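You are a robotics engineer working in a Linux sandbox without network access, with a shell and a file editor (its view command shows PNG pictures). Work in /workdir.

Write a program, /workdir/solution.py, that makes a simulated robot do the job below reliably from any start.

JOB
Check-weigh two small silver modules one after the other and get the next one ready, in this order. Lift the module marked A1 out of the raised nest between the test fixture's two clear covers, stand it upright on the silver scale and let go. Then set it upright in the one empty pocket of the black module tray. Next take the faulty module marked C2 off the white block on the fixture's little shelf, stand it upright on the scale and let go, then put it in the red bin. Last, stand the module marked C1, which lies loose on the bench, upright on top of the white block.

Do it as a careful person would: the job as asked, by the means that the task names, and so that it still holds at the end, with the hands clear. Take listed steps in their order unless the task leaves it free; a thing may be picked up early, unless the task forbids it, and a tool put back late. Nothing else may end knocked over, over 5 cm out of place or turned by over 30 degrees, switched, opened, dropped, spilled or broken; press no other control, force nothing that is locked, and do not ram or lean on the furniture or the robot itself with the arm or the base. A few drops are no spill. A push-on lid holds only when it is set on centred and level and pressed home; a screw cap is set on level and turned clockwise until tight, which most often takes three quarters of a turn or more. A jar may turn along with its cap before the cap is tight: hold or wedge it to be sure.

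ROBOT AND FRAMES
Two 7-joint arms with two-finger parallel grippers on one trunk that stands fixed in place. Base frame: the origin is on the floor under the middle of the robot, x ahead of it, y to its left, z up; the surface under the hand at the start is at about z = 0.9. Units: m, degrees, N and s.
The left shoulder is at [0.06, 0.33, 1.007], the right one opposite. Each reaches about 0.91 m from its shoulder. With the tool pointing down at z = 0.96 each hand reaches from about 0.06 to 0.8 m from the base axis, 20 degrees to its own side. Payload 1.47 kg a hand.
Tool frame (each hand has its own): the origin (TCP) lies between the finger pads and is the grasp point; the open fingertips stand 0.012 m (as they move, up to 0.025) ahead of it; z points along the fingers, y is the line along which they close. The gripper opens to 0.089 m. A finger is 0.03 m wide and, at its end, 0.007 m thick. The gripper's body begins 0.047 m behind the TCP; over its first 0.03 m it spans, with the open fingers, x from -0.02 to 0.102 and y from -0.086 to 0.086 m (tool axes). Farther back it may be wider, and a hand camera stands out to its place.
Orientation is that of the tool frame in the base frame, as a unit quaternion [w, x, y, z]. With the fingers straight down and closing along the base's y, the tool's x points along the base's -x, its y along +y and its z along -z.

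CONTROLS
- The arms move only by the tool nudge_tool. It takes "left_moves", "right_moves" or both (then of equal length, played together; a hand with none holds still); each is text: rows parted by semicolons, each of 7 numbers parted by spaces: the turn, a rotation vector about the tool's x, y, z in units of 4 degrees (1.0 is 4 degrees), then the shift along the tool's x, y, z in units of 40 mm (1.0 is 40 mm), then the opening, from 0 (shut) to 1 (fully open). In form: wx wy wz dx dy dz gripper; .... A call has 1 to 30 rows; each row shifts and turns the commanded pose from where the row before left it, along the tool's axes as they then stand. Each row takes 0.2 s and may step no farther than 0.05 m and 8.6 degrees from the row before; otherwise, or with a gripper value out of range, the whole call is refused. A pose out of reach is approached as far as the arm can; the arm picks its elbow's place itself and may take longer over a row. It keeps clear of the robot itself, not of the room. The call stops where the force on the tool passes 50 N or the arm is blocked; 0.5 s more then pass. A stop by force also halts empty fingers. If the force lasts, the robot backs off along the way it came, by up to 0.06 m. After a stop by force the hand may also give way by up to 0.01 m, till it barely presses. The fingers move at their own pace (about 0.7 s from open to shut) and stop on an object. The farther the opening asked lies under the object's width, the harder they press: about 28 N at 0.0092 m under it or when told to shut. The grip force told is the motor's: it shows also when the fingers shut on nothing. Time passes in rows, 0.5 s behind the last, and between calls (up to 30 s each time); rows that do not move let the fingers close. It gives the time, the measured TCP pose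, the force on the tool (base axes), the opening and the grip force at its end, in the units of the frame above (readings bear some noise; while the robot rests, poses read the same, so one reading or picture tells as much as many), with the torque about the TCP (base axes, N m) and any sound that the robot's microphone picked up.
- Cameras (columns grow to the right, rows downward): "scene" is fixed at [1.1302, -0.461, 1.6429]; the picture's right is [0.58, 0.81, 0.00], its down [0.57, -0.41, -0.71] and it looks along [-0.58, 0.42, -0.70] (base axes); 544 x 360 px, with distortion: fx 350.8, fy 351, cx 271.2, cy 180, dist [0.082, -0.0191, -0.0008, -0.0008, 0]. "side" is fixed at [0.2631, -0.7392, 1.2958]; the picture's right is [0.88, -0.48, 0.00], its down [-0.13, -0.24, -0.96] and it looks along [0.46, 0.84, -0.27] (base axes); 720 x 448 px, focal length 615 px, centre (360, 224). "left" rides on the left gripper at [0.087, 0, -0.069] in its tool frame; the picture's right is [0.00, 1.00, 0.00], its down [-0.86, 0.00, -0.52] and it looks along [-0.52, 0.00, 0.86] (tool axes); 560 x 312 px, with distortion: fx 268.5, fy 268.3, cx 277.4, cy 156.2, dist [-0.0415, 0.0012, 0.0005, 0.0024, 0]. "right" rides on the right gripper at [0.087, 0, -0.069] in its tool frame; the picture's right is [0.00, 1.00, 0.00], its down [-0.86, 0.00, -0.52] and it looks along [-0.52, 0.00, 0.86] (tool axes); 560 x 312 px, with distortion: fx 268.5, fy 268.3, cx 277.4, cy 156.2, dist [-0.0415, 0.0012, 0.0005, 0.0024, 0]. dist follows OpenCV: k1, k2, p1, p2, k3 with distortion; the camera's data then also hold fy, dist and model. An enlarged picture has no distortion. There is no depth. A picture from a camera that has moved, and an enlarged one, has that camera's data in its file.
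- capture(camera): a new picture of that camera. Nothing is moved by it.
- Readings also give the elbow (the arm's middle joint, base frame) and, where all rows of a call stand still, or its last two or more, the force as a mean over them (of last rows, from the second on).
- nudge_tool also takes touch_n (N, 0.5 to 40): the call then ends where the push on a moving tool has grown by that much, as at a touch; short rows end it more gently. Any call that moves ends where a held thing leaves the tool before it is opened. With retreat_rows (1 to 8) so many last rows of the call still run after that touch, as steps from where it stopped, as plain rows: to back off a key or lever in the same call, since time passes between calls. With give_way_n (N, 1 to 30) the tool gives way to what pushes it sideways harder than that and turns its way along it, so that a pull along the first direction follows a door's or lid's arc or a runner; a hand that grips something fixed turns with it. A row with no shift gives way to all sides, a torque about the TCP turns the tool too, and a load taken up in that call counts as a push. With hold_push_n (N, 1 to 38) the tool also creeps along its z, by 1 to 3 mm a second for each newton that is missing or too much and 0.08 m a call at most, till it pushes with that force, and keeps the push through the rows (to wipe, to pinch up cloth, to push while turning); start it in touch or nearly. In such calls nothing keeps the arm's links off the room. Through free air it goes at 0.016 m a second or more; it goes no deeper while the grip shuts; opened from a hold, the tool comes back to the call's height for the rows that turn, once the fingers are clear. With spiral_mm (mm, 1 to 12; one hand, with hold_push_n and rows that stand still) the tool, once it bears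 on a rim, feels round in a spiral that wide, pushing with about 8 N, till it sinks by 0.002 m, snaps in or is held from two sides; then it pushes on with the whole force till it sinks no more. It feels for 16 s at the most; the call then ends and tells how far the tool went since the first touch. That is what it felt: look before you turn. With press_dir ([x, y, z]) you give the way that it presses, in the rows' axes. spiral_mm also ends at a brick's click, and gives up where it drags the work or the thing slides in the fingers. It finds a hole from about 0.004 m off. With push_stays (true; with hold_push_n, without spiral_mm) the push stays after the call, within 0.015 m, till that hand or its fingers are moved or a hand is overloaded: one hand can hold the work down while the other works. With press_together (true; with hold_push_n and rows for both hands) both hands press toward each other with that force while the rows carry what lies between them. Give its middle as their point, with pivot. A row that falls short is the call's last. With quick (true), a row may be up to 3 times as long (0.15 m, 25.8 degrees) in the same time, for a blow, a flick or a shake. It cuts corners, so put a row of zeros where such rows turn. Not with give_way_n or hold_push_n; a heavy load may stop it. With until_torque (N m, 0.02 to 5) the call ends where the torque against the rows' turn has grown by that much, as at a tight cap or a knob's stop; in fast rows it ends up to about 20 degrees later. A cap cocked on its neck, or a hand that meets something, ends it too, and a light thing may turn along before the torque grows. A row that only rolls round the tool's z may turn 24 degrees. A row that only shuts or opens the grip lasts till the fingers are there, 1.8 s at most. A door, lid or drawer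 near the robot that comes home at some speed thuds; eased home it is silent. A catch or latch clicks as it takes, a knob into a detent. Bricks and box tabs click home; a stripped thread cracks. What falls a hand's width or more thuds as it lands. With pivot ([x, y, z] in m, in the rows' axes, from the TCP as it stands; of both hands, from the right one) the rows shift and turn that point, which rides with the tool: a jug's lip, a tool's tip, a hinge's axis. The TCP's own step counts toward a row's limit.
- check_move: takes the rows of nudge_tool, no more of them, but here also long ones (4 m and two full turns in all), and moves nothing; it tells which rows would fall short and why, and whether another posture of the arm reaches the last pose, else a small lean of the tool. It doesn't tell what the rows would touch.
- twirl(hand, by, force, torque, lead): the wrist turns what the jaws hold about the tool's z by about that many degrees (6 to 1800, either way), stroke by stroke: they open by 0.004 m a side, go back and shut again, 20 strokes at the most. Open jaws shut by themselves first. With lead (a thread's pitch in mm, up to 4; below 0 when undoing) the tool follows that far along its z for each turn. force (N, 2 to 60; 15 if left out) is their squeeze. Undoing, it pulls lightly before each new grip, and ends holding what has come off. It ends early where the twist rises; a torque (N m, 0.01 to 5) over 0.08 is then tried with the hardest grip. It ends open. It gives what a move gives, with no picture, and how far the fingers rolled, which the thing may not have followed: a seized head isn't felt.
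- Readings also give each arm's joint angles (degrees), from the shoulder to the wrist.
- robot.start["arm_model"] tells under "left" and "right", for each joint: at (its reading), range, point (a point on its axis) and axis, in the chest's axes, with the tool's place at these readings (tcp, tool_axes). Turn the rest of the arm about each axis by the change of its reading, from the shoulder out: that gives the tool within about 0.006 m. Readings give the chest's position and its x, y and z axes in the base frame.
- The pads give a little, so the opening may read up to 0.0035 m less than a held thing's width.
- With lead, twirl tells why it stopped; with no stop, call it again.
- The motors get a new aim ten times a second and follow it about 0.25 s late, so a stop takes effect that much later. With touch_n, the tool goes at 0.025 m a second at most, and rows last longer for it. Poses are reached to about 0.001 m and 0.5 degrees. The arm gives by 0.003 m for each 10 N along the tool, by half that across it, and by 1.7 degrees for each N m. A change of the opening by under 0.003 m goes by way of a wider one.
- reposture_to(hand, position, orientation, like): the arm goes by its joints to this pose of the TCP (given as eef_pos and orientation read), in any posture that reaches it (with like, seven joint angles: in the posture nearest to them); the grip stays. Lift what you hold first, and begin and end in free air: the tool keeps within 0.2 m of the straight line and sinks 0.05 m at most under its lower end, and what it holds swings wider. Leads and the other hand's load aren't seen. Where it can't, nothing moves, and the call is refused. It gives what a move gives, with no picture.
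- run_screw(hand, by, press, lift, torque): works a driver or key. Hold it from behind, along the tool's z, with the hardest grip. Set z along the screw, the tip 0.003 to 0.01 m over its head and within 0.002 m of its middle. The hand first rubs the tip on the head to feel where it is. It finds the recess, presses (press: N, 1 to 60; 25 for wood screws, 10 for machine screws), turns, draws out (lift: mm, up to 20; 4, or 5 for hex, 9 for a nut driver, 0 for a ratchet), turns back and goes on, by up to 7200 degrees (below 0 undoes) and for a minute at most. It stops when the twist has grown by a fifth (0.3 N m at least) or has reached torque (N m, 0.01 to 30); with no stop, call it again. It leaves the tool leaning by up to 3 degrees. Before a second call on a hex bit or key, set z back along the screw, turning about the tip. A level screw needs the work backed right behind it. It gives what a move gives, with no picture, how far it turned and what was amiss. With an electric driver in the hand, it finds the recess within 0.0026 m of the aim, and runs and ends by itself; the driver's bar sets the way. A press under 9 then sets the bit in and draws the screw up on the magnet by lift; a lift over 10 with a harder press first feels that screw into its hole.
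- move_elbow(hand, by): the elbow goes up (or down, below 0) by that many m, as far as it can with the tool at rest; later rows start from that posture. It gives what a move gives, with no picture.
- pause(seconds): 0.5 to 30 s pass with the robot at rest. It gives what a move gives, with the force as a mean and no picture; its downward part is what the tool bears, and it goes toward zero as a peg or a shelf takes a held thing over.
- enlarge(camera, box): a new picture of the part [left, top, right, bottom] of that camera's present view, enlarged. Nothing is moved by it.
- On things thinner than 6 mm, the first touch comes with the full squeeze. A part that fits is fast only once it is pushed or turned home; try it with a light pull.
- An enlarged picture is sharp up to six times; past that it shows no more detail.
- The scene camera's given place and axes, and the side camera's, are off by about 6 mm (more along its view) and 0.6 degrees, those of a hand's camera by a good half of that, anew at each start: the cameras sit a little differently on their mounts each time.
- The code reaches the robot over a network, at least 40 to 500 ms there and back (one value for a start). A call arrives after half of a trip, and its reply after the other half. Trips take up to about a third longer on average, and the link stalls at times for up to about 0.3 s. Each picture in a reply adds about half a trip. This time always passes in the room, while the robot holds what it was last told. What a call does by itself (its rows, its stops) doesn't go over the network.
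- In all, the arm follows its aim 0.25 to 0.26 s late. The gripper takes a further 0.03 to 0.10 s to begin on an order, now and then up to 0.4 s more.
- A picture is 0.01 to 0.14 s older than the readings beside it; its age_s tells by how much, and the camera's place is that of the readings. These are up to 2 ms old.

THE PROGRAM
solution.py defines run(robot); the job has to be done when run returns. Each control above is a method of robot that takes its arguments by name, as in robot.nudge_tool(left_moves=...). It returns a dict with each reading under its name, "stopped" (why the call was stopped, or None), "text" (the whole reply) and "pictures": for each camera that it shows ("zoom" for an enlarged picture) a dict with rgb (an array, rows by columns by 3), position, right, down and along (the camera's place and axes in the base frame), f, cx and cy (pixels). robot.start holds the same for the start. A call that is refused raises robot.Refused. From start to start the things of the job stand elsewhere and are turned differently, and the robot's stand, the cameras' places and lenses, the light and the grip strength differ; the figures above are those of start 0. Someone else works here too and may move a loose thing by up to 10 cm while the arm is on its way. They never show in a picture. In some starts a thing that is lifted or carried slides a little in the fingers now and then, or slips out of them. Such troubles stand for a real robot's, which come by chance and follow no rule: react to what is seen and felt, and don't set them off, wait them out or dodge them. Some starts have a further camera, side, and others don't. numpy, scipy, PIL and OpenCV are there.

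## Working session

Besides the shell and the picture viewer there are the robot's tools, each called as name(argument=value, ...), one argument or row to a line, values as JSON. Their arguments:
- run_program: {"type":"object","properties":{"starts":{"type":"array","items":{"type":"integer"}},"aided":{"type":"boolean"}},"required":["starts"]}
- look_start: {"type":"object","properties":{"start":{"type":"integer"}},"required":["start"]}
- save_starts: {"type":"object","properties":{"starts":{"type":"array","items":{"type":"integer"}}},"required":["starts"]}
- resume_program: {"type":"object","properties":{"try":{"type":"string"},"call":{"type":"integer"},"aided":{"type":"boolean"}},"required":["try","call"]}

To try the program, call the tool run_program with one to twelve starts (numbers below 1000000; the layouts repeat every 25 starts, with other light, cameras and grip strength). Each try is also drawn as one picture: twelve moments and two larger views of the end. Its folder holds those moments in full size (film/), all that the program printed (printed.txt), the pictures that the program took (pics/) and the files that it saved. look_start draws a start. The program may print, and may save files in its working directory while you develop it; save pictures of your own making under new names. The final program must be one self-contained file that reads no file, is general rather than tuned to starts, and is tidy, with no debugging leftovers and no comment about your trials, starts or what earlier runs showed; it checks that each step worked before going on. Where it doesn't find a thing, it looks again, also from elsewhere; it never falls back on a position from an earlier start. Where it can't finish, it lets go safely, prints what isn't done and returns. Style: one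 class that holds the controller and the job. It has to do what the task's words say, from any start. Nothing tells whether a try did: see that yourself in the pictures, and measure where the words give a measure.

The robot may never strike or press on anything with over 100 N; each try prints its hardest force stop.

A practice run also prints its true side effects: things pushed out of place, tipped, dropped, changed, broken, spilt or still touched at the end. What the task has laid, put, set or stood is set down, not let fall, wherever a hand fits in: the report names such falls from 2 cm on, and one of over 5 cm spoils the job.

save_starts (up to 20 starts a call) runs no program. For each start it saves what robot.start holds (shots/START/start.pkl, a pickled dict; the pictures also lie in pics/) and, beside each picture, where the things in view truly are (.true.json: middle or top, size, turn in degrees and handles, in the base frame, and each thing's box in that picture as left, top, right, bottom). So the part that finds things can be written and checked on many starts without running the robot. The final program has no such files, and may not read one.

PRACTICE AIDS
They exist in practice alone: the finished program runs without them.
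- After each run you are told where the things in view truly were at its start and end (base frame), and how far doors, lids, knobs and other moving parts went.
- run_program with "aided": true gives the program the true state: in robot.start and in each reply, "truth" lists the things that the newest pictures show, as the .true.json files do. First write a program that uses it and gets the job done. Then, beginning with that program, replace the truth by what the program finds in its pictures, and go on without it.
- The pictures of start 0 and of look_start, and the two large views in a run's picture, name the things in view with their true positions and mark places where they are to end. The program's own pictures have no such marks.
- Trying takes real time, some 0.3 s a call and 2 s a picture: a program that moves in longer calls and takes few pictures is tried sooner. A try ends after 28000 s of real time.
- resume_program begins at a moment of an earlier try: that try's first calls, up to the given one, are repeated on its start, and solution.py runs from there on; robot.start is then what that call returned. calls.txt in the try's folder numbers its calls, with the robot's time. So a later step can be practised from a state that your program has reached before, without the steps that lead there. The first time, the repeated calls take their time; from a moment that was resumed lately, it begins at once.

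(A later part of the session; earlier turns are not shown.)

run_program(
  starts=[25,29,33,35,36,38,40,42,44,46,47,48],
  aided=true,
)

```text
start 25: the program ran to its end; ended at 672 s after 235 calls; force stops 0; side effects: none; picture: runs/017_start25/film.png
truly, at the start (base frame, m): small silver module middle [0.898, -0.229, 0.96], turned 90.0 degrees; bench scale pan top [0.588, -0.05, 0.919], turned -90.0 degrees; corner tray pocket top [0.71, 0.117, 0.904], turned -90.0 degrees; small silver module middle [0.699, -0.08, 0.987], turned 90.0 degrees; red reject bin top [0.422, 0.347, 0.902], turned -91.0 degrees; small silver module middle [0.634, -0.23, 0.915], turned 82.0 degrees; white setting block middle [0.699, -0.08, 0.964], turned 90.0 degrees; bench scale tare button middle [0.484, -0.105, 0.919], slid to -0.0 (shut 0.0, open 0.002); red reject bin middle [0.422, 0.347, 0.927], turned -91.0 degrees; bench scale middle [0.57, -0.05, 0.91], turned -90.0 degrees
truly, at the end (base frame, m): small silver module middle [0.708, 0.119, 0.918], turned 90.0 degrees; bench scale pan top [0.588, -0.05, 0.919], turned -90.0 degrees; corner tray pocket top [0.71, 0.117, 0.904], turned -90.0 degrees; small silver module middle [0.422, 0.347, 0.918], turned 89.0 degrees; red reject bin top [0.422, 0.347, 0.902], turned -91.0 degrees; small silver module middle [0.7, -0.08, 0.987], turned 90.0 degrees; white setting block middle [0.699, -0.08, 0.964], turned 90.0 degrees; red reject bin middle [0.422, 0.347, 0.927], turned -91.0 degrees
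truly, parts that move: bench scale tare button slides from 0 (shut) to 2 (open) mm: -0 at the start, -0 to -0 on the way, -0 at the end; right clamp lever turns from 0 (shut) to 59 (open) degrees: -0 at the start, -0 to -0 on the way, -0 at the end; insulation test cover turns from 0 (shut) to 100 (open) degrees: -0 at the start, -0 to -0 on the way, -0 at the end; right clamp bar turns from -3 (shut) to 90 (open) degrees: -1 at the start, -1 to -1 on the way, -1 at the end; programming cover turns from 0 (shut) to 100 (open) degrees: -0 at the start, -0 to -0 on the way, -0 at the end; red emergency stop slides from 0 (shut) to 8 (open) mm: 0 at the start, 0 to 0 on the way, 0 at the end; white reset key slides from 0 (shut) to 4 (open) mm: -0 at the start, -0 to -0 on the way, -0 at the end; test probe slides from 0 (shut) to 12 (open) mm: -0 at the start, -0 to -0 on the way, -0 at the end
A1 rests at the scale.
A1 rests at the tray.
C2 rests at the scale.
C2 rests at the bin.
C1 rests at the block.
A1 rests at the tray.
C2 rests at the bin.
Done: A1 and C2 are weighed, A1 is in the tray, C2 in the bin and C1 on the block.

start 29: the program ran to its end; ended at 1735 s after 586 calls; force stops 0; side effects: spare module tipped; picture: runs/017_start29/film.png
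truly, at the start (base frame, m): small silver module middle [0.848, -0.279, 0.96], turned 90.0 degrees; bench scale pan top [0.523, -0.1, 0.918], turned -90.0 degrees; corner tray pocket top [0.645, 0.067, 0.904], turned -90.0 degrees; small silver module middle [0.649, -0.13, 0.987], turned 90.0 degrees; red reject bin top [0.434, 0.315, 0.902], turned 22.0 degrees; small silver module middle [0.555, -0.27, 0.914], turned 90.0 degrees; white setting block middle [0.649, -0.13, 0.964], turned 90.0 degrees; red reject bin middle [0.434, 0.315, 0.927], turned 22.0 degrees; bench scale middle [0.505, -0.1, 0.909], turned -90.0 degrees; small silver module middle [0.645, 0.123, 0.918], turned -88.0 degrees; small silver module middle [0.645, 0.178, 0.918], turned -90.0 degrees; bench scale tare button middle [0.419, -0.155, 0.919], slid to -0.0 (shut 0.0, open 0.002); small silver module middle [0.645, 0.233, 0.918], turned -92.0 degrees; black module tray middle [0.675, 0.15, 0.906], turned -90.0 degrees; small silver module middle [0.705, 0.123, 0.918], turned -89.0 degrees; small silver module middle [0.705, 0.178, 0.918], turned -91.0 degrees
truly, at the end (base frame, m): small silver module middle [0.644, 0.068, 0.918], turned 91.0 degrees; bench scale pan top [0.523, -0.1, 0.918], turned -90.0 degrees; corner tray pocket top [0.645, 0.067, 0.904], turned -90.0 degrees; small silver module middle [0.507, -0.398, 0.92], turned 89.0 degrees; red reject bin top [0.434, 0.315, 0.902], turned 22.0 degrees; small silver module middle [0.555, -0.27, 0.914], turned 90.0 degrees; white setting block middle [0.649, -0.13, 0.964], turned 90.0 degrees; red reject bin middle [0.434, 0.315, 0.927], turned 22.0 degrees; bench scale tare button middle [0.419, -0.155, 0.919], slid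 to -0.0 (shut 0.0, open 0.002); green circuit board middle [0.661, 0.531, 0.91], turned 93.0 degrees
truly, parts that move: bench scale tare button slides from 0 (shut) to 2 (open) mm: -0 at the start, -0 to -0 on the way, -0 at the end; right clamp lever turns from 0 (shut) to 59 (open) degrees: -0 at the start, -0 to -0 on the way, -0 at the end; insulation test cover turns from 0 (shut) to 100 (open) degrees: -0 at the start, -0 to -0 on the way, -0 at the end; right clamp bar turns from -3 (shut) to 90 (open) degrees: -1 at the start, -1 to -1 on the way, -1 at the end; test probe slides from 0 (shut) to 12 (open) mm: -0 at the start, -0 to -0 on the way, -0 at the end; red emergency stop slides from 0 (shut) to 8 (open) mm: 0 at the start, 0 to 0 on the way, 0 at the end; white reset key slides from 0 (shut) to 4 (open) mm: -0 at the start, -0 to -0 on the way, -0 at the end; yellow insulation key slides from 0 (shut) to 4 (open) mm: -0 at the start, -0 to -0 on the way, -0 at the end
A1 rests at the scale.
A1 rests at the tray.
The module slipped out of the fingers.
C2 was not where the hand came down; looking again.
Not done: C2 to the scale, C2 to the bin, C1 to the block. Stopped because C2 did not come to rest at the scale.

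start 33: the program did not end by itself; ended at 45 s after 14 calls; force stops 0; side effects: none; picture: runs/017_start33/film.png
truly, at the start (base frame, m): small silver module middle [0.848, -0.229, 0.96], turned 90.0 degrees; bench scale pan top [0.51, -0.05, 0.918], turned -90.0 degrees; corner tray pocket top [0.632, 0.117, 0.904], turned -90.0 degrees; small silver module middle [0.649, -0.08, 0.987], turned 90.0 degrees; red reject bin top [0.434, 0.204, 0.902], turned -134.0 degrees; small silver module middle [0.572, -0.229, 0.914], turned -38.0 degrees; white setting block middle [0.649, -0.08, 0.964], turned 90.0 degrees; red reject bin middle [0.434, 0.204, 0.927], turned -134.0 degrees; bench scale tare button middle [0.406, -0.105, 0.919], slid to -0.0 (shut 0.0, open 0.002); bench scale middle [0.492, -0.05, 0.909], turned -90.0 degrees; small silver module middle [0.632, 0.173, 0.918], turned -88.0 degrees; small silver module middle [0.632, 0.228, 0.918], turned -90.0 degrees; small silver module middle [0.632, 0.283, 0.918], turned -92.0 degrees; black module tray middle [0.662, 0.2, 0.906], turned -90.0 degrees; small silver module middle [0.692, 0.118, 0.918], turned -87.0 degrees; small silver module middle [0.692, 0.173, 0.918], turned -89.0 degrees
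truly, at the end (base frame, m): small silver module middle [0.848, -0.229, 0.96], turned 90.0 degrees; bench scale pan top [0.51, -0.05, 0.918], turned -90.0 degrees; corner tray pocket top [0.632, 0.117, 0.904], turned -90.0 degrees; small silver module middle [0.649, -0.08, 0.987], turned 90.0 degrees; red reject bin top [0.434, 0.204, 0.902], turned -134.0 degrees; small silver module middle [0.572, -0.229, 0.914], turned -38.0 degrees; white setting block middle [0.649, -0.08, 0.964], turned 90.0 degrees; green earth wire middle [0.882, -0.266, 0.958]; insulation test cover middle [0.835, -0.127, 0.932], turned to -0.0 degrees (shut 0.0, open 100.0); programming cover middle [0.837, -0.332, 0.933], turned to -0.0 degrees (shut 0.0, open 100.0); test probe middle [0.924, -0.229, 0.941], slid to -0.0 (shut 0.0, open 0.012); right clamp lever middle [0.765, 0.02, 0.957], turned to -0.0 degrees (shut 0.0, open 59.0); small flanged bush middle [0.795, -0.405, 0.915], turned 90.0 degrees; small white cube middle [0.69, -0.428, 0.909], turned 94.0 degrees; right clamp bar middle [0.765, -0.004, 0.917], turned to -1.0 degrees (shut -3.0, open 90.0); steel earthing plate middle [0.82, -0.015, 0.921], turned 90.0 degrees
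truly, parts that move: bench scale tare button slides from 0 (shut) to 2 (open) mm: -0 at the start, -0 to -0 on the way, -0 at the end; insulation test cover turns from 0 (shut) to 100 (open) degrees: -0 at the start, -0 to -0 on the way, -0 at the end; right clamp lever turns from 0 (shut) to 59 (open) degrees: -0 at the start, -0 to -0 on the way, -0 at the end; right clamp bar turns from -3 (shut) to 90 (open) degrees: -1 at the start, -1 to -1 on the way, -1 at the end; programming cover turns from 0 (shut) to 100 (open) degrees: -0 at the start, -0 to -0 on the way, -0 at the end; test probe slides from 0 (shut) to 12 (open) mm: -0 at the start, -0 to -0 on the way, -0 at the end; red emergency stop slides from 0 (shut) to 8 (open) mm: 0 at the start, 0 to 0 on the way, 0 at the end; white reset key slides from 0 (shut) to 4 (open) mm: -0 at the start, -0 to -0 on the way, -0 at the end

start 35: the simulator could not run this start; take another

start 36: the simulator could not run this start; take another

start 38: the program ran to its end; ended at 667 s after 232 calls; force stops 0; side effects: none; picture: runs/017_start38/film.png
truly, at the start (base frame, m): small silver module middle [0.848, -0.279, 0.96], turned 90.0 degrees; bench scale pan top [0.524, -0.1, 0.918], turned -90.0 degrees; corner tray pocket top [0.646, 0.068, 0.904], turned -90.0 degrees; small silver module middle [0.649, -0.129, 0.987], turned 90.0 degrees; red reject bin top [0.414, 0.304, 0.902], turned -180.0 degrees; small silver module middle [0.581, -0.279, 0.915], turned 42.0 degrees; white setting block middle [0.649, -0.129, 0.964], turned 90.0 degrees; red reject bin middle [0.414, 0.304, 0.927], turned -180.0 degrees; small silver module middle [0.646, 0.123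, 0.918], turned -88.0 degrees; bench scale middle [0.506, -0.1, 0.909], turned -90.0 degrees; small silver module middle [0.646, 0.178, 0.918], turned -90.0 degrees; small silver module middle [0.646, 0.233, 0.918], turned -92.0 degrees; bench scale tare button middle [0.42, -0.155, 0.919], slid to -0.0 (shut 0.0, open 0.002); black module tray middle [0.676, 0.15, 0.906], turned -90.0 degrees; small silver module middle [0.706, 0.123, 0.918], turned -89.0 degrees; small silver module middle [0.706, 0.178, 0.918], turned -91.0 degrees
truly, at the end (base frame, m): small silver module middle [0.647, 0.069, 0.918], turned 91.0 degrees; bench scale pan top [0.524, -0.1, 0.918], turned -90.0 degrees; corner tray pocket top [0.646, 0.068, 0.904], turned -90.0 degrees; small silver module middle [0.414, 0.307, 0.918], turned 90.0 degrees; red reject bin top [0.414, 0.304, 0.902], turned -180.0 degrees; small silver module middle [0.649, -0.129, 0.987], turned 91.0 degrees; white setting block middle [0.649, -0.129, 0.964], turned 90.0 degrees; red reject bin middle [0.414, 0.304, 0.927], turned -180.0 degrees; bench scale tare button middle [0.42, -0.155, 0.919], slid to -0.0 (shut 0.0, open 0.002)
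truly, parts that move: bench scale tare button slides from 0 (shut) to 2 (open) mm: -0 at the start, -0 to -0 on the way, -0 at the end; right clamp lever turns from 0 (shut) to 59 (open) degrees: -0 at the start, -0 to -0 on the way, -0 at the end; insulation test cover turns from 0 (shut) to 100 (open) degrees: -0 at the start, -0 to -0 on the way, -0 at the end; right clamp bar turns from -3 (shut) to 90 (open) degrees: -1 at the start, -1 to -1 on the way, -1 at the end; test probe slides from 0 (shut) to 12 (open) mm: -0 at the start, -0 to -0 on the way, -0 at the end; red emergency stop slides from 0 (shut) to 8 (open) mm: 0 at the start, 0 to 0 on the way, 0 at the end; white reset key slides from 0 (shut) to 4 (open) mm: -0 at the start, -0 to -0 on the way, -0 at the end; yellow insulation key slides from 0 (shut) to 4 (open) mm: -0 at the start, -0 to -0 on the way, -0 at the end
A1 rests at the scale.
A1 rests at the tray.
C2 rests at the scale.
C2 rests at the bin.
C1 rests at the block.
A1 rests at the tray.
C2 rests at the bin.
Done: A1 and C2 are weighed, A1 is in the tray, C2 in the bin and C1 on the block.

start 40: the simulator could not run this start; take another

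start 42: the program ran to its end; ended at 608 s after 227 calls; force stops 0; side effects: none; picture: runs/017_start42/film.png
truly, at the start (base frame, m): small silver module middle [0.848, -0.029, 0.96], turned 90.0 degrees; bench scale pan top [0.525, 0.15, 0.918], turned -90.0 degrees; corner tray pocket top [0.647, 0.317, 0.904], turned -90.0 degrees; small silver module middle [0.649, 0.12, 0.987], turned 90.0 degrees; red reject bin top [0.368, 0.542, 0.902], turned 112.0 degrees; small silver module middle [0.578, -0.017, 0.915], turned -49.0 degrees; white setting block middle [0.649, 0.12, 0.964], turned 90.0 degrees; bench scale tare button middle [0.421, 0.095, 0.919], slid to -0.0 (shut 0.0, open 0.002); bench scale middle [0.507, 0.15, 0.909], turned -90.0 degrees; red reject bin middle [0.368, 0.542, 0.927], turned 112.0 degrees
truly, at the end (base frame, m): small silver module middle [0.647, 0.319, 0.918], turned 90.0 degrees; bench scale pan top [0.525, 0.15, 0.918], turned -90.0 degrees; corner tray pocket top [0.647, 0.317, 0.904], turned -90.0 degrees; small silver module middle [0.369, 0.542, 0.918], turned 112.0 degrees; red reject bin top [0.368, 0.542, 0.902], turned 112.0 degrees; small silver module middle [0.65, 0.12, 0.987], turned -90.0 degrees; white setting block middle [0.649, 0.12, 0.964], turned 90.0 degrees; red reject bin middle [0.368, 0.542, 0.927], turned 112.0 degrees; small silver module middle [0.647, 0.427, 0.918], turned -90.0 degrees; small silver module middle [0.647, 0.372, 0.918], turned -88.0 degrees; small silver module middle [0.647, 0.482, 0.918], turned -92.0 degrees; bench scale middle [0.507, 0.15, 0.909], turned -90.0 degrees; bench scale tare button middle [0.421, 0.095, 0.919], slid to -0.0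 (shut 0.0, open 0.002); black module tray middle [0.677, 0.4, 0.906], turned -90.0 degrees
truly, parts that move: bench scale tare button slides from 0 (shut) to 2 (open) mm: -0 at the start, -0 to -0 on the way, -0 at the end; programming cover turns from 0 (shut) to 100 (open) degrees: -0 at the start, -0 to -0 on the way, -0 at the end; left clamp lever turns from 0 (shut) to 59 (open) degrees: -0 at the start, -0 to -0 on the way, -0 at the end; left clamp bar turns from -3 (shut) to 90 (open) degrees: -1.7 at the start, -1.7 to -1.7 on the way, -1.7 at the end; right clamp lever turns from 0 (shut) to 59 (open) degrees: -0 at the start, -0 to -0 on the way, -0 at the end; right clamp bar turns from -3 (shut) to 90 (open) degrees: -1 at the start, -1 to -1 on the way, -1 at the end; red emergency stop slides from 0 (shut) to 8 (open) mm: 0 at the start, 0 to 0 on the way, 0 at the end; insulation test cover turns from 0 (shut) to 100 (open) degrees: -0 at the start, -0 to -0 on the way, -0 at the end
A1 rests at the scale.
A1 rests at the tray.
C2 rests at the scale.
C2 rests at the bin.
C1 rests at the block.
A1 rests at the tray.
C2 rests at the bin.
Done: A1 and C2 are weighed, A1 is in the tray, C2 in the bin and C1 on the block.

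start 44: the program did not end by itself; ended at 42 s after 14 calls; force stops 0; side effects: none; picture: runs/017_start44/film.png
truly, at the start (base frame, m): small silver module middle [0.898, -0.229, 0.96], turned 90.0 degrees; bench scale pan top [0.567, -0.05, 0.918], turned -90.0 degrees; corner tray pocket top [0.689, 0.117, 0.904], turned -90.0 degrees; small silver module middle [0.699, -0.08, 0.987], turned 90.0 degrees; red reject bin top [0.491, 0.193, 0.902], turned -134.0 degrees; small silver module middle [0.586, -0.215, 0.914], turned 175.0 degrees; white setting block middle [0.699, -0.08, 0.964], turned 90.0 degrees; red reject bin middle [0.491, 0.193, 0.927], turned -134.0 degrees; bench scale tare button middle [0.463, -0.105, 0.919], slid to -0.0 (shut 0.0, open 0.002); bench scale middle [0.549, -0.05, 0.909], turned -90.0 degrees; small silver module middle [0.689, 0.173, 0.918], turned -88.0 degrees; small silver module middle [0.689, 0.228, 0.918], turned -90.0 degrees; small silver module middle [0.689, 0.283, 0.918], turned -92.0 degrees
truly, at the end (base frame, m): small silver module middle [0.898, -0.229, 0.96], turned 90.0 degrees; bench scale pan top [0.567, -0.05, 0.918], turned -90.0 degrees; corner tray pocket top [0.689, 0.117, 0.904], turned -90.0 degrees; small silver module middle [0.699, -0.08, 0.987], turned 90.0 degrees; red reject bin top [0.491, 0.193, 0.902], turned -134.0 degrees; small silver module middle [0.586, -0.215, 0.914], turned 175.0 degrees; white setting block middle [0.699, -0.08, 0.964], turned 90.0 degrees; green earth wire middle [0.932, -0.266, 0.958]; insulation test cover middle [0.885, -0.127, 0.932], turned to -0.0 degrees (shut 0.0, open 100.0); programming cover middle [0.887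, -0.332, 0.933], turned to -0.0 degrees (shut 0.0, open 100.0); right clamp lever middle [0.815, 0.02, 0.957], turned to -0.0 degrees (shut 0.0, open 59.0); test probe middle [0.974, -0.229, 0.941], slid to -0.0 (shut 0.0, open 0.012); small white cube middle [0.74, -0.428, 0.909], turned 94.0 degrees; small flanged bush middle [0.845, -0.405, 0.915], turned 90.0 degrees; right clamp bar middle [0.815, -0.004, 0.917], turned to -1.0 degrees (shut -3.0, open 90.0); steel earthing plate middle [0.87, -0.015, 0.921], turned 90.0 degrees
truly, parts that move: bench scale tare button slides from 0 (shut) to 2 (open) mm: -0 at the start, -0 to -0 on the way, -0 at the end; right clamp lever turns from 0 (shut) to 59 (open) degrees: -0 at the start, -0 to -0 on the way, -0 at the end; insulation test cover turns from 0 (shut) to 100 (open) degrees: -0 at the start, -0 to -0 on the way, -0 at the end; right clamp bar turns from -3 (shut) to 90 (open) degrees: -1 at the start, -1 to -1 on the way, -1 at the end; programming cover turns from 0 (shut) to 100 (open) degrees: -0 at the start, -0 to -0 on the way, -0 at the end; red emergency stop slides from 0 (shut) to 8 (open) mm: 0 at the start, 0 to 0 on the way, 0 at the end; white reset key slides from 0 (shut) to 4 (open) mm: -0 at the start, -0 to -0 on the way, -0 at the end; test probe slides from 0 (shut) to 12 (open) mm: -0 at the start, -0 to -0 on the way, -0 at the end

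start 46: the program did not end by itself; ended at 44 s after 14 calls; force stops 0; side effects: none; picture: runs/017_start46/film.png
truly, at the start (base frame, m): small silver module middle [0.848, -0.229, 0.96], turned 90.0 degrees; bench scale pan top [0.51, -0.05, 0.918], turned -90.0 degrees; corner tray pocket top [0.632, 0.117, 0.904], turned -90.0 degrees; small silver module middle [0.649, -0.08, 0.987], turned 90.0 degrees; red reject bin top [0.425, 0.3, 0.902], turned 140.0 degrees; small silver module middle [0.542, -0.22, 0.914], turned 90.0 degrees; white setting block middle [0.649, -0.08, 0.964], turned 90.0 degrees; bench scale tare button middle [0.406, -0.105, 0.919], slid to -0.0 (shut 0.0, open 0.002); bench scale middle [0.492, -0.05, 0.909], turned -90.0 degrees; red reject bin middle [0.425, 0.3, 0.927], turned 140.0 degrees; small silver module middle [0.632, 0.173, 0.918], turned -88.0 degrees; small silver module middle [0.632, 0.228, 0.918], turned -90.0 degrees; small silver module middle [0.632, 0.283, 0.918], turned -92.0 degrees; black module tray middle [0.662, 0.2, 0.906], turned -90.0 degrees; small silver module middle [0.692, 0.118, 0.918], turned -87.0 degrees; small silver module middle [0.692, 0.173, 0.918], turned -89.0 degrees
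truly, at the end (base frame, m): small silver module middle [0.848, -0.229, 0.96], turned 90.0 degrees; bench scale pan top [0.51, -0.05, 0.918], turned -90.0 degrees; corner tray pocket top [0.632, 0.117, 0.904], turned -90.0 degrees; small silver module middle [0.649, -0.08, 0.987], turned 90.0 degrees; red reject bin top [0.425, 0.3, 0.902], turned 140.0 degrees; small silver module middle [0.542, -0.22, 0.914], turned 90.0 degrees; white setting block middle [0.649, -0.08, 0.964], turned 90.0 degrees; green earth wire middle [0.882, -0.266, 0.958]; insulation test cover middle [0.835, -0.127, 0.932], turned to -0.0 degrees (shut 0.0, open 100.0); programming cover middle [0.837, -0.332, 0.933], turned to -0.0 degrees (shut 0.0, open 100.0); red reject bin middle [0.425, 0.3, 0.927], turned 140.0 degrees; test probe middle [0.924, -0.229, 0.941], slid to -0.0 (shut 0.0, open 0.012); right clamp lever middle [0.765, 0.02, 0.957], turned to -0.0 degrees (shut 0.0, open 59.0); small flanged bush middle [0.795, -0.405, 0.915], turned 90.0 degrees; right clamp bar middle [0.765, -0.004, 0.917], turned to -1.0 degrees (shut -3.0, open 90.0); small white cube middle [0.69, -0.428, 0.909], turned 94.0 degrees
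truly, parts that move: bench scale tare button slides from 0 (shut) to 2 (open) mm: -0 at the start, -0 to -0 on the way, -0 at the end; insulation test cover turns from 0 (shut) to 100 (open) degrees: -0 at the start, -0 to -0 on the way, -0 at the end; right clamp lever turns from 0 (shut) to 59 (open) degrees: -0 at the start, -0 to -0 on the way, -0 at the end; right clamp bar turns from -3 (shut) to 90 (open) degrees: -1 at the start, -1 to -1 on the way, -1 at the end; programming cover turns from 0 (shut) to 100 (open) degrees: -0 at the start, -0 to -0 on the way, -0 at the end; test probe slides from 0 (shut) to 12 (open) mm: -0 at the start, -0 to -0 on the way, -0 at the end; red emergency stop slides from 0 (shut) to 8 (open) mm: 0 at the start, 0 to 0 on the way, 0 at the end; white reset key slides from 0 (shut) to 4 (open) mm: -0 at the start, -0 to -0 on the way, -0 at the end

start 47: the program ran to its end; ended at 632 s after 237 calls; force stops 0; side effects: none; picture: runs/017_start47/film.png
truly, at the start (base frame, m): small silver module middle [0.898, -0.179, 0.96], turned 90.0 degrees; bench scale pan top [0.554, 0.0, 0.918], turned -90.0 degrees; corner tray pocket top [0.676, 0.167, 0.904], turned -90.0 degrees; small silver module middle [0.699, -0.03, 0.987], turned 90.0 degrees; red reject bin top [0.458, 0.45, 0.902], turned 39.0 degrees; small silver module middle [0.605, -0.17, 0.914], turned -13.0 degrees; white setting block middle [0.699, -0.03, 0.964], turned 90.0 degrees; bench scale tare button middle [0.45, -0.055, 0.919], slid to -0.0 (shut 0.0, open 0.002); bench scale middle [0.536, 0.0, 0.909], turned -90.0 degrees; red reject bin middle [0.458, 0.45, 0.927], turned 39.0 degrees
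truly, at the end (base frame, m): small silver module middle [0.675, 0.168, 0.918], turned 91.0 degrees; bench scale pan top [0.554, 0.0, 0.918], turned -90.0 degrees; corner tray pocket top [0.676, 0.168, 0.904], turned -90.0 degrees; small silver module middle [0.458, 0.451, 0.918], turned 129.0 degrees; red reject bin top [0.458, 0.45, 0.902], turned 39.0 degrees; small silver module middle [0.699, -0.029, 0.987], turned -91.0 degrees; white setting block middle [0.699, -0.03, 0.964], turned 90.0 degrees; red reject bin middle [0.458, 0.45, 0.927], turned 39.0 degrees; small silver module middle [0.676, 0.333, 0.918], turned -92.0 degrees
truly, parts that move: bench scale tare button slides from 0 (shut) to 2 (open) mm: -0 at the start, -0 to -0 on the way, -0 at the end; insulation test cover turns from 0 (shut) to 100 (open) degrees: -0 at the start, -0 to -0 on the way, -0 at the end; right clamp lever turns from 0 (shut) to 59 (open) degrees: -0 at the start, -0 to -0 on the way, -0 at the end; programming cover turns from 0 (shut) to 100 (open) degrees: -0 at the start, -0 to -0 on the way, -0 at the end; right clamp bar turns from -3 (shut) to 90 (open) degrees: -1 at the start, -1 to -1 on the way, -1 at the end; red emergency stop slides from 0 (shut) to 8 (open) mm: 0 at the start, 0 to 0 on the way, 0 at the end; test probe slides from 0 (shut) to 12 (open) mm: -0 at the start, -0 to -0 on the way, -0 at the end; programming pin bed slides from 0 (shut) to 2 (open) mm: -0 at the start, -0 to -0 on the way, -0 at the end
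A1 rests at the scale.
A1 rests at the tray.
C2 rests at the scale.
C2 rests at the bin.
C1 rests at the block.
A1 rests at the tray.
C2 rests at the bin.
Done: A1 and C2 are weighed, A1 is in the tray, C2 in the bin and C1 on the block.

start 48: the program ran to its end; ended at 902 s after 335 calls; force stops 0; side effects: none; picture: runs/017_start48/film.png
truly, at the start (base frame, m): small silver module middle [0.848, -0.229, 0.96], turned 90.0 degrees; bench scale pan top [0.54, -0.05, 0.919], turned -90.0 degrees; corner tray pocket top [0.662, 0.117, 0.904], turned -90.0 degrees; small silver module middle [0.649, -0.08, 0.987], turned 90.0 degrees; red reject bin top [0.441, 0.278, 0.902], turned 145.0 degrees; small silver module middle [0.572, -0.22, 0.914], turned 90.0 degrees; white setting block middle [0.649, -0.08, 0.964], turned 90.0 degrees; red reject bin middle [0.441, 0.278, 0.927], turned 145.0 degrees; bench scale tare button middle [0.436, -0.105, 0.919], slid to -0.0 (shut 0.0, open 0.002)
truly, at the end (base frame, m): small silver module middle [0.657, 0.11, 0.918], turned 92.0 degrees; bench scale pan top [0.54, -0.05, 0.919], turned -90.0 degrees; corner tray pocket top [0.662, 0.117, 0.904], turned -90.0 degrees; small silver module middle [0.443, 0.28, 0.918], turned -125.0 degrees; red reject bin top [0.441, 0.278, 0.902], turned 145.0 degrees; small silver module middle [0.65, -0.078, 0.987], turned 91.0 degrees; white setting block middle [0.649, -0.08, 0.964], turned 90.0 degrees; red reject bin middle [0.441, 0.278, 0.927], turned 145.0 degrees; bench scale tare button middle [0.436, -0.105, 0.919], slid to -0.0 (shut 0.0, open 0.002)
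truly, parts that move: bench scale tare button slides from 0 (shut) to 2 (open) mm: -0 at the start, -0 to -0 on the way, -0 at the end; insulation test cover turns from 0 (shut) to 100 (open) degrees: -0 at the start, -0 to -0 on the way, -0 at the end; right clamp lever turns from 0 (shut) to 59 (open) degrees: -0 at the start, -0 to -0 on the way, -0 at the end; right clamp bar turns from -3 (shut) to 90 (open) degrees: -1 at the start, -1 to -1 on the way, -1 at the end; programming cover turns from 0 (shut) to 100 (open) degrees: -0 at the start, -0 to -0 on the way, -0 at the end; test probe slides from 0 (shut) to 12 (open) mm: -0 at the start, -0 to -0 on the way, -0 at the end; red emergency stop slides from 0 (shut) to 8 (open) mm: 0 at the start, 0 to 0 on the way, 0 at the end; white reset key slides from 0 (shut) to 4 (open) mm: -0 at the start, -0 to -0 on the way, -0 at the end
A1 rests at the scale.
The module slipped out of the fingers.
A1 rests at the tray.
The module slipped out of the fingers.
C2 rests at the scale.
C2 rests at the bin.
C1 rests at the block.
A1 rests at the tray.
C2 rests at the bin.
Done: A1 and C2 are weighed, A1 is in the tray, C2 in the bin and C1 on the block.
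```

```bash
cd /workdir; nproc; free -m; cat /sys/fs/cgroup/memory.max /sys/fs/cgroup/memory.peak /sys/fs/cgroup/memory.events 2>/dev/null; for s in 33 44 46; do tail -3 runs/017_start$s/log.txt | cut -c1-160; tail -3 runs/017_start$s/printed.txt; tail -2 runs/017_start$s/calls.txt; done; sed -n '/^PLAN C2/,$p' runs/017_start29/log.txt | grep -E 'LOCATED|PLAN|PICK False|MOVE|touch move|INHAND|DROPPED' | sed 's/  */ /g; s/array//' | cut -c1-200 | head -40
```

```text
2
               total        used        free      shared  buff/cache   available
Mem:            3984         362        3237          13         615        3621
Swap:              0           0           0
  fit search_bench<set_up bin 0.320 [0.431 0.205 0.9  ] yaw 47 lean 0 v4 n59250 1.0s
  pic 5 right look_find
  fit find<set_up fixture 0.365 [ 0.847 -0.228  0.9  ] yaw 0 lean 0 v1 n2431 0.4s
13 44.7 s nudge_tool
14 45.0 s capture
  fit search_bench<set_up bin 0.323 [0.493 0.197 0.9  ] yaw 46 lean 0 v4 n59250 2.8s
  pic 5 right look_find
  fit find<set_up fixture 0.377 [ 0.897 -0.227  0.9  ] yaw 0 lean 0 v1 n2431 0.2s
13 42.3 s nudge_tool
14 42.4 s capture
  fit search_bench<set_up bin 0.358 [0.426 0.3   0.9  ] yaw -40 lean 0 v4 n59250 2.6s
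  pic 5 right look_find
  fit find<set_up fixture 0.363 [ 0.847 -0.227  0.9  ] yaw -0 lean 0 v1 n2431 0.1s
13 44.0 s nudge_tool
14 44.2 s capture
PLAN C2 scale right final w 0.025 tool [ 0. -0. 0.] -> [ 0. -0. 0.] goal [ 0.517 -0.099 0.918] lean 0 tips [[-25.5, 0.0, 3.7], [4.5, -0.0, 3.7]] 2.5s
 MOVE carry right err [ 28. -17.1 10.7] at [ 0.534 -0.117 0.972] ('stopped in row 9 (right hand): the held thing left the tool; the commanded pose is now the measured one', ([ 41, 10, -18, 105, 3, 66,
LOCATED C2 [ 0.561 -0.122 0.931] yaw 170 lean 180 true [0.56, -0.123, 0.932] yaw -10 tilt 180 err [ 0.9 0.5 -1.2] t 493.4
PLAN C2 scale right ASIDE w 0.025 tool [-10. 55. -0.] -> [ 0. -25. -0.] goal [ 0.44 -0.258 0.923] lean 100 tips [[-3.8, -0.0, 18.9], [-21.1, -0.0, -5.7]] 15.4s
INHAND shift [0. 0. 0.] turn 0 lean 100 true [0.427, -0.258, 0.953] yaw 0 tilt 100 err [-1.1 -0.1 -0.5]
LOCATED C2 [ 0.429 -0.259 0.919] yaw 170 lean 90 true [0.429, -0.259, 0.92] yaw -6 tilt 90 err [-0.1 0.4 -1.1] t 642.4
PLAN C2 scale right ASIDE w 0.025 tool [-6. -0. -0.] -> [-0. -0. 0.] goal [ 0.44 -0.318 0.92 ] lean 90 tips [[-15.8, -0.0, 9.5], [-15.9, -0.0, -20.5]] 21.2s
INHAND shift [0. 0. 0.] turn 0 lean 90 true [0.427, -0.317, 0.952] yaw -2 tilt 89 err [ 0.5 -0.8 -0.5]
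LOCATED C2 [ 0.425 -0.317 0.919] yaw -149 lean 91 true [0.425, -0.317, 0.92] yaw -2 tilt 90 err [ 0.4 0.2 -0.9] t 794.3
PLAN C2 scale right ASIDE w 0.025 tool [-2. -0. 0.] -> [ 0. -1. -0.] goal [ 0.46 -0.378 0.92 ] lean 90 tips [[-15.8, 0.0, 9.6], [-16.1, 0.0, -20.4]] 27.0s
INHAND shift [0. 0. 0.] turn 0 lean 90 true [0.445, -0.378, 0.954] yaw 0 tilt 90 err [ 0.4 -0. -0.7]
LOCATED C2 [ 0.447 -0.379 0.919] yaw -118 lean 90 true [0.447, -0.379, 0.92] yaw 0 tilt 90 err [ 0.3 0.3 -0.9] t 946.5
PLAN C2 scale right ASIDE w 0.025 tool [ 1. -0. 0.] -> [-0. -0. 0.] goal [ 0.52 -0.398 0.92 ] lean 90 tips [[-15.8, -0.0, 9.5], [-15.9, -0.0, -20.5]] 19.3s
PICK False op 0.0458 true [0.447, -0.379, 0.92] yaw 0 tilt 90 err [ 0.4 0.1 -0.9] [-30 -12 22 129 5 62 -12]
LOCATED C2 [ 0.447 -0.379 0.919] yaw 158 lean 91 true [0.447, -0.379, 0.92] yaw 0 tilt 90 err [ 0.4 0.4 -0.8] t 1078.4
PLAN C2 scale right ASIDE w 0.025 tool [ 0. -0. -0.] -> [ 0. -1. -0.] goal [ 0.52 -0.398 0.92 ] lean 90 tips [[-15.8, -0.0, 9.6], [-16.1, -0.0, -20.4]] 20.4s
INHAND shift [0. 0. 0.] turn 0 lean 90 true [0.506, -0.397, 0.955] yaw -1 tilt 89 err [ 1. -0.7 -0.7]
LOCATED C2 [ 0.505 -0.397 0.919] yaw -167 lean 91 true [0.504, -0.398, 0.92] yaw -1 tilt 90 err [ 0.7 0.7 -1.3] t 1230.7
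PLAN C2 scale right ASIDE w 0.025 tool [-0. -0. 0.] -> [-0. -1. 0.] goal [ 0.46 -0.378 0.92 ] lean 90 tips [[-14.8, -0.0, 9.6], [-15.1, -0.0, -20.4]] 15.7s
INHAND shift [0. 0. 0.] turn 0 lean 90 true [0.447, -0.379, 0.954] yaw 0 tilt 89 err [-1.2 -0.5 -0.8]
LOCATED C2 [ 0.447 -0.378 0.919] yaw 139 lean 90 true [0.447, -0.378, 0.92] yaw 0 tilt 90 err [ 0.4 0.2 -1.1] t 1377.2
PLAN C2 scale right ASIDE w 0.025 tool [ 0. -0. -0.] -> [ 0. -0. 0.] goal [ 0.52 -0.378 0.92 ] lean 90 tips [[-14.8, 0.0, 9.6], [-15.0, 0.0, -20.4]] 17.9s
INHAND shift [0. 0. 0.] turn 0 lean 90 true [0.506, -0.38, 0.953] yaw -2 tilt 90 err [ 0.7 -0.1 -1. ]
LOCATED C2 [ 0.506 -0.378 0.919] yaw 148 lean 90 true [0.506, -0.379, 0.92] yaw -2 tilt 90 err [ 0.3 0.5 -0.9] t 1524.2
PLAN C2 scale right ASIDE w 0.025 tool [-1. -0. -0.] -> [ 0. -0. 0.] goal [ 0.46 -0.378 0.92 ] lean 90 tips [[-15.8, -0.0, 9.6], [-16.1, -0.0, -20.4]] 15.6s
INHAND shift [0. 0. 0.] turn 0 lean 90 true [0.449, -0.378, 0.952] yaw -2 tilt 90 err [-0.4 -0.3 -0.8]
LOCATED C2 [ 0.447 -0.378 0.919] yaw -126 lean 90 true [0.447, -0.378, 0.92] yaw -2 tilt 90 err [-0. 0. -1.] t 1672.8
PLAN C2 scale right ASIDE w 0.025 tool [-2. -0. 0.] -> [ 0. -0. -0.] goal [ 0.52 -0.398 0.92 ] lean 90 tips [[-15.8, 0.0, 9.5], [-15.8, -0.0, -20.5]] 18.5s
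INHAND shift [0. 0. 0.] turn 0 lean 90 true [0.505, -0.399, 0.953] yaw -1 tilt 90 err [ 0.6 0. -1. ]
```

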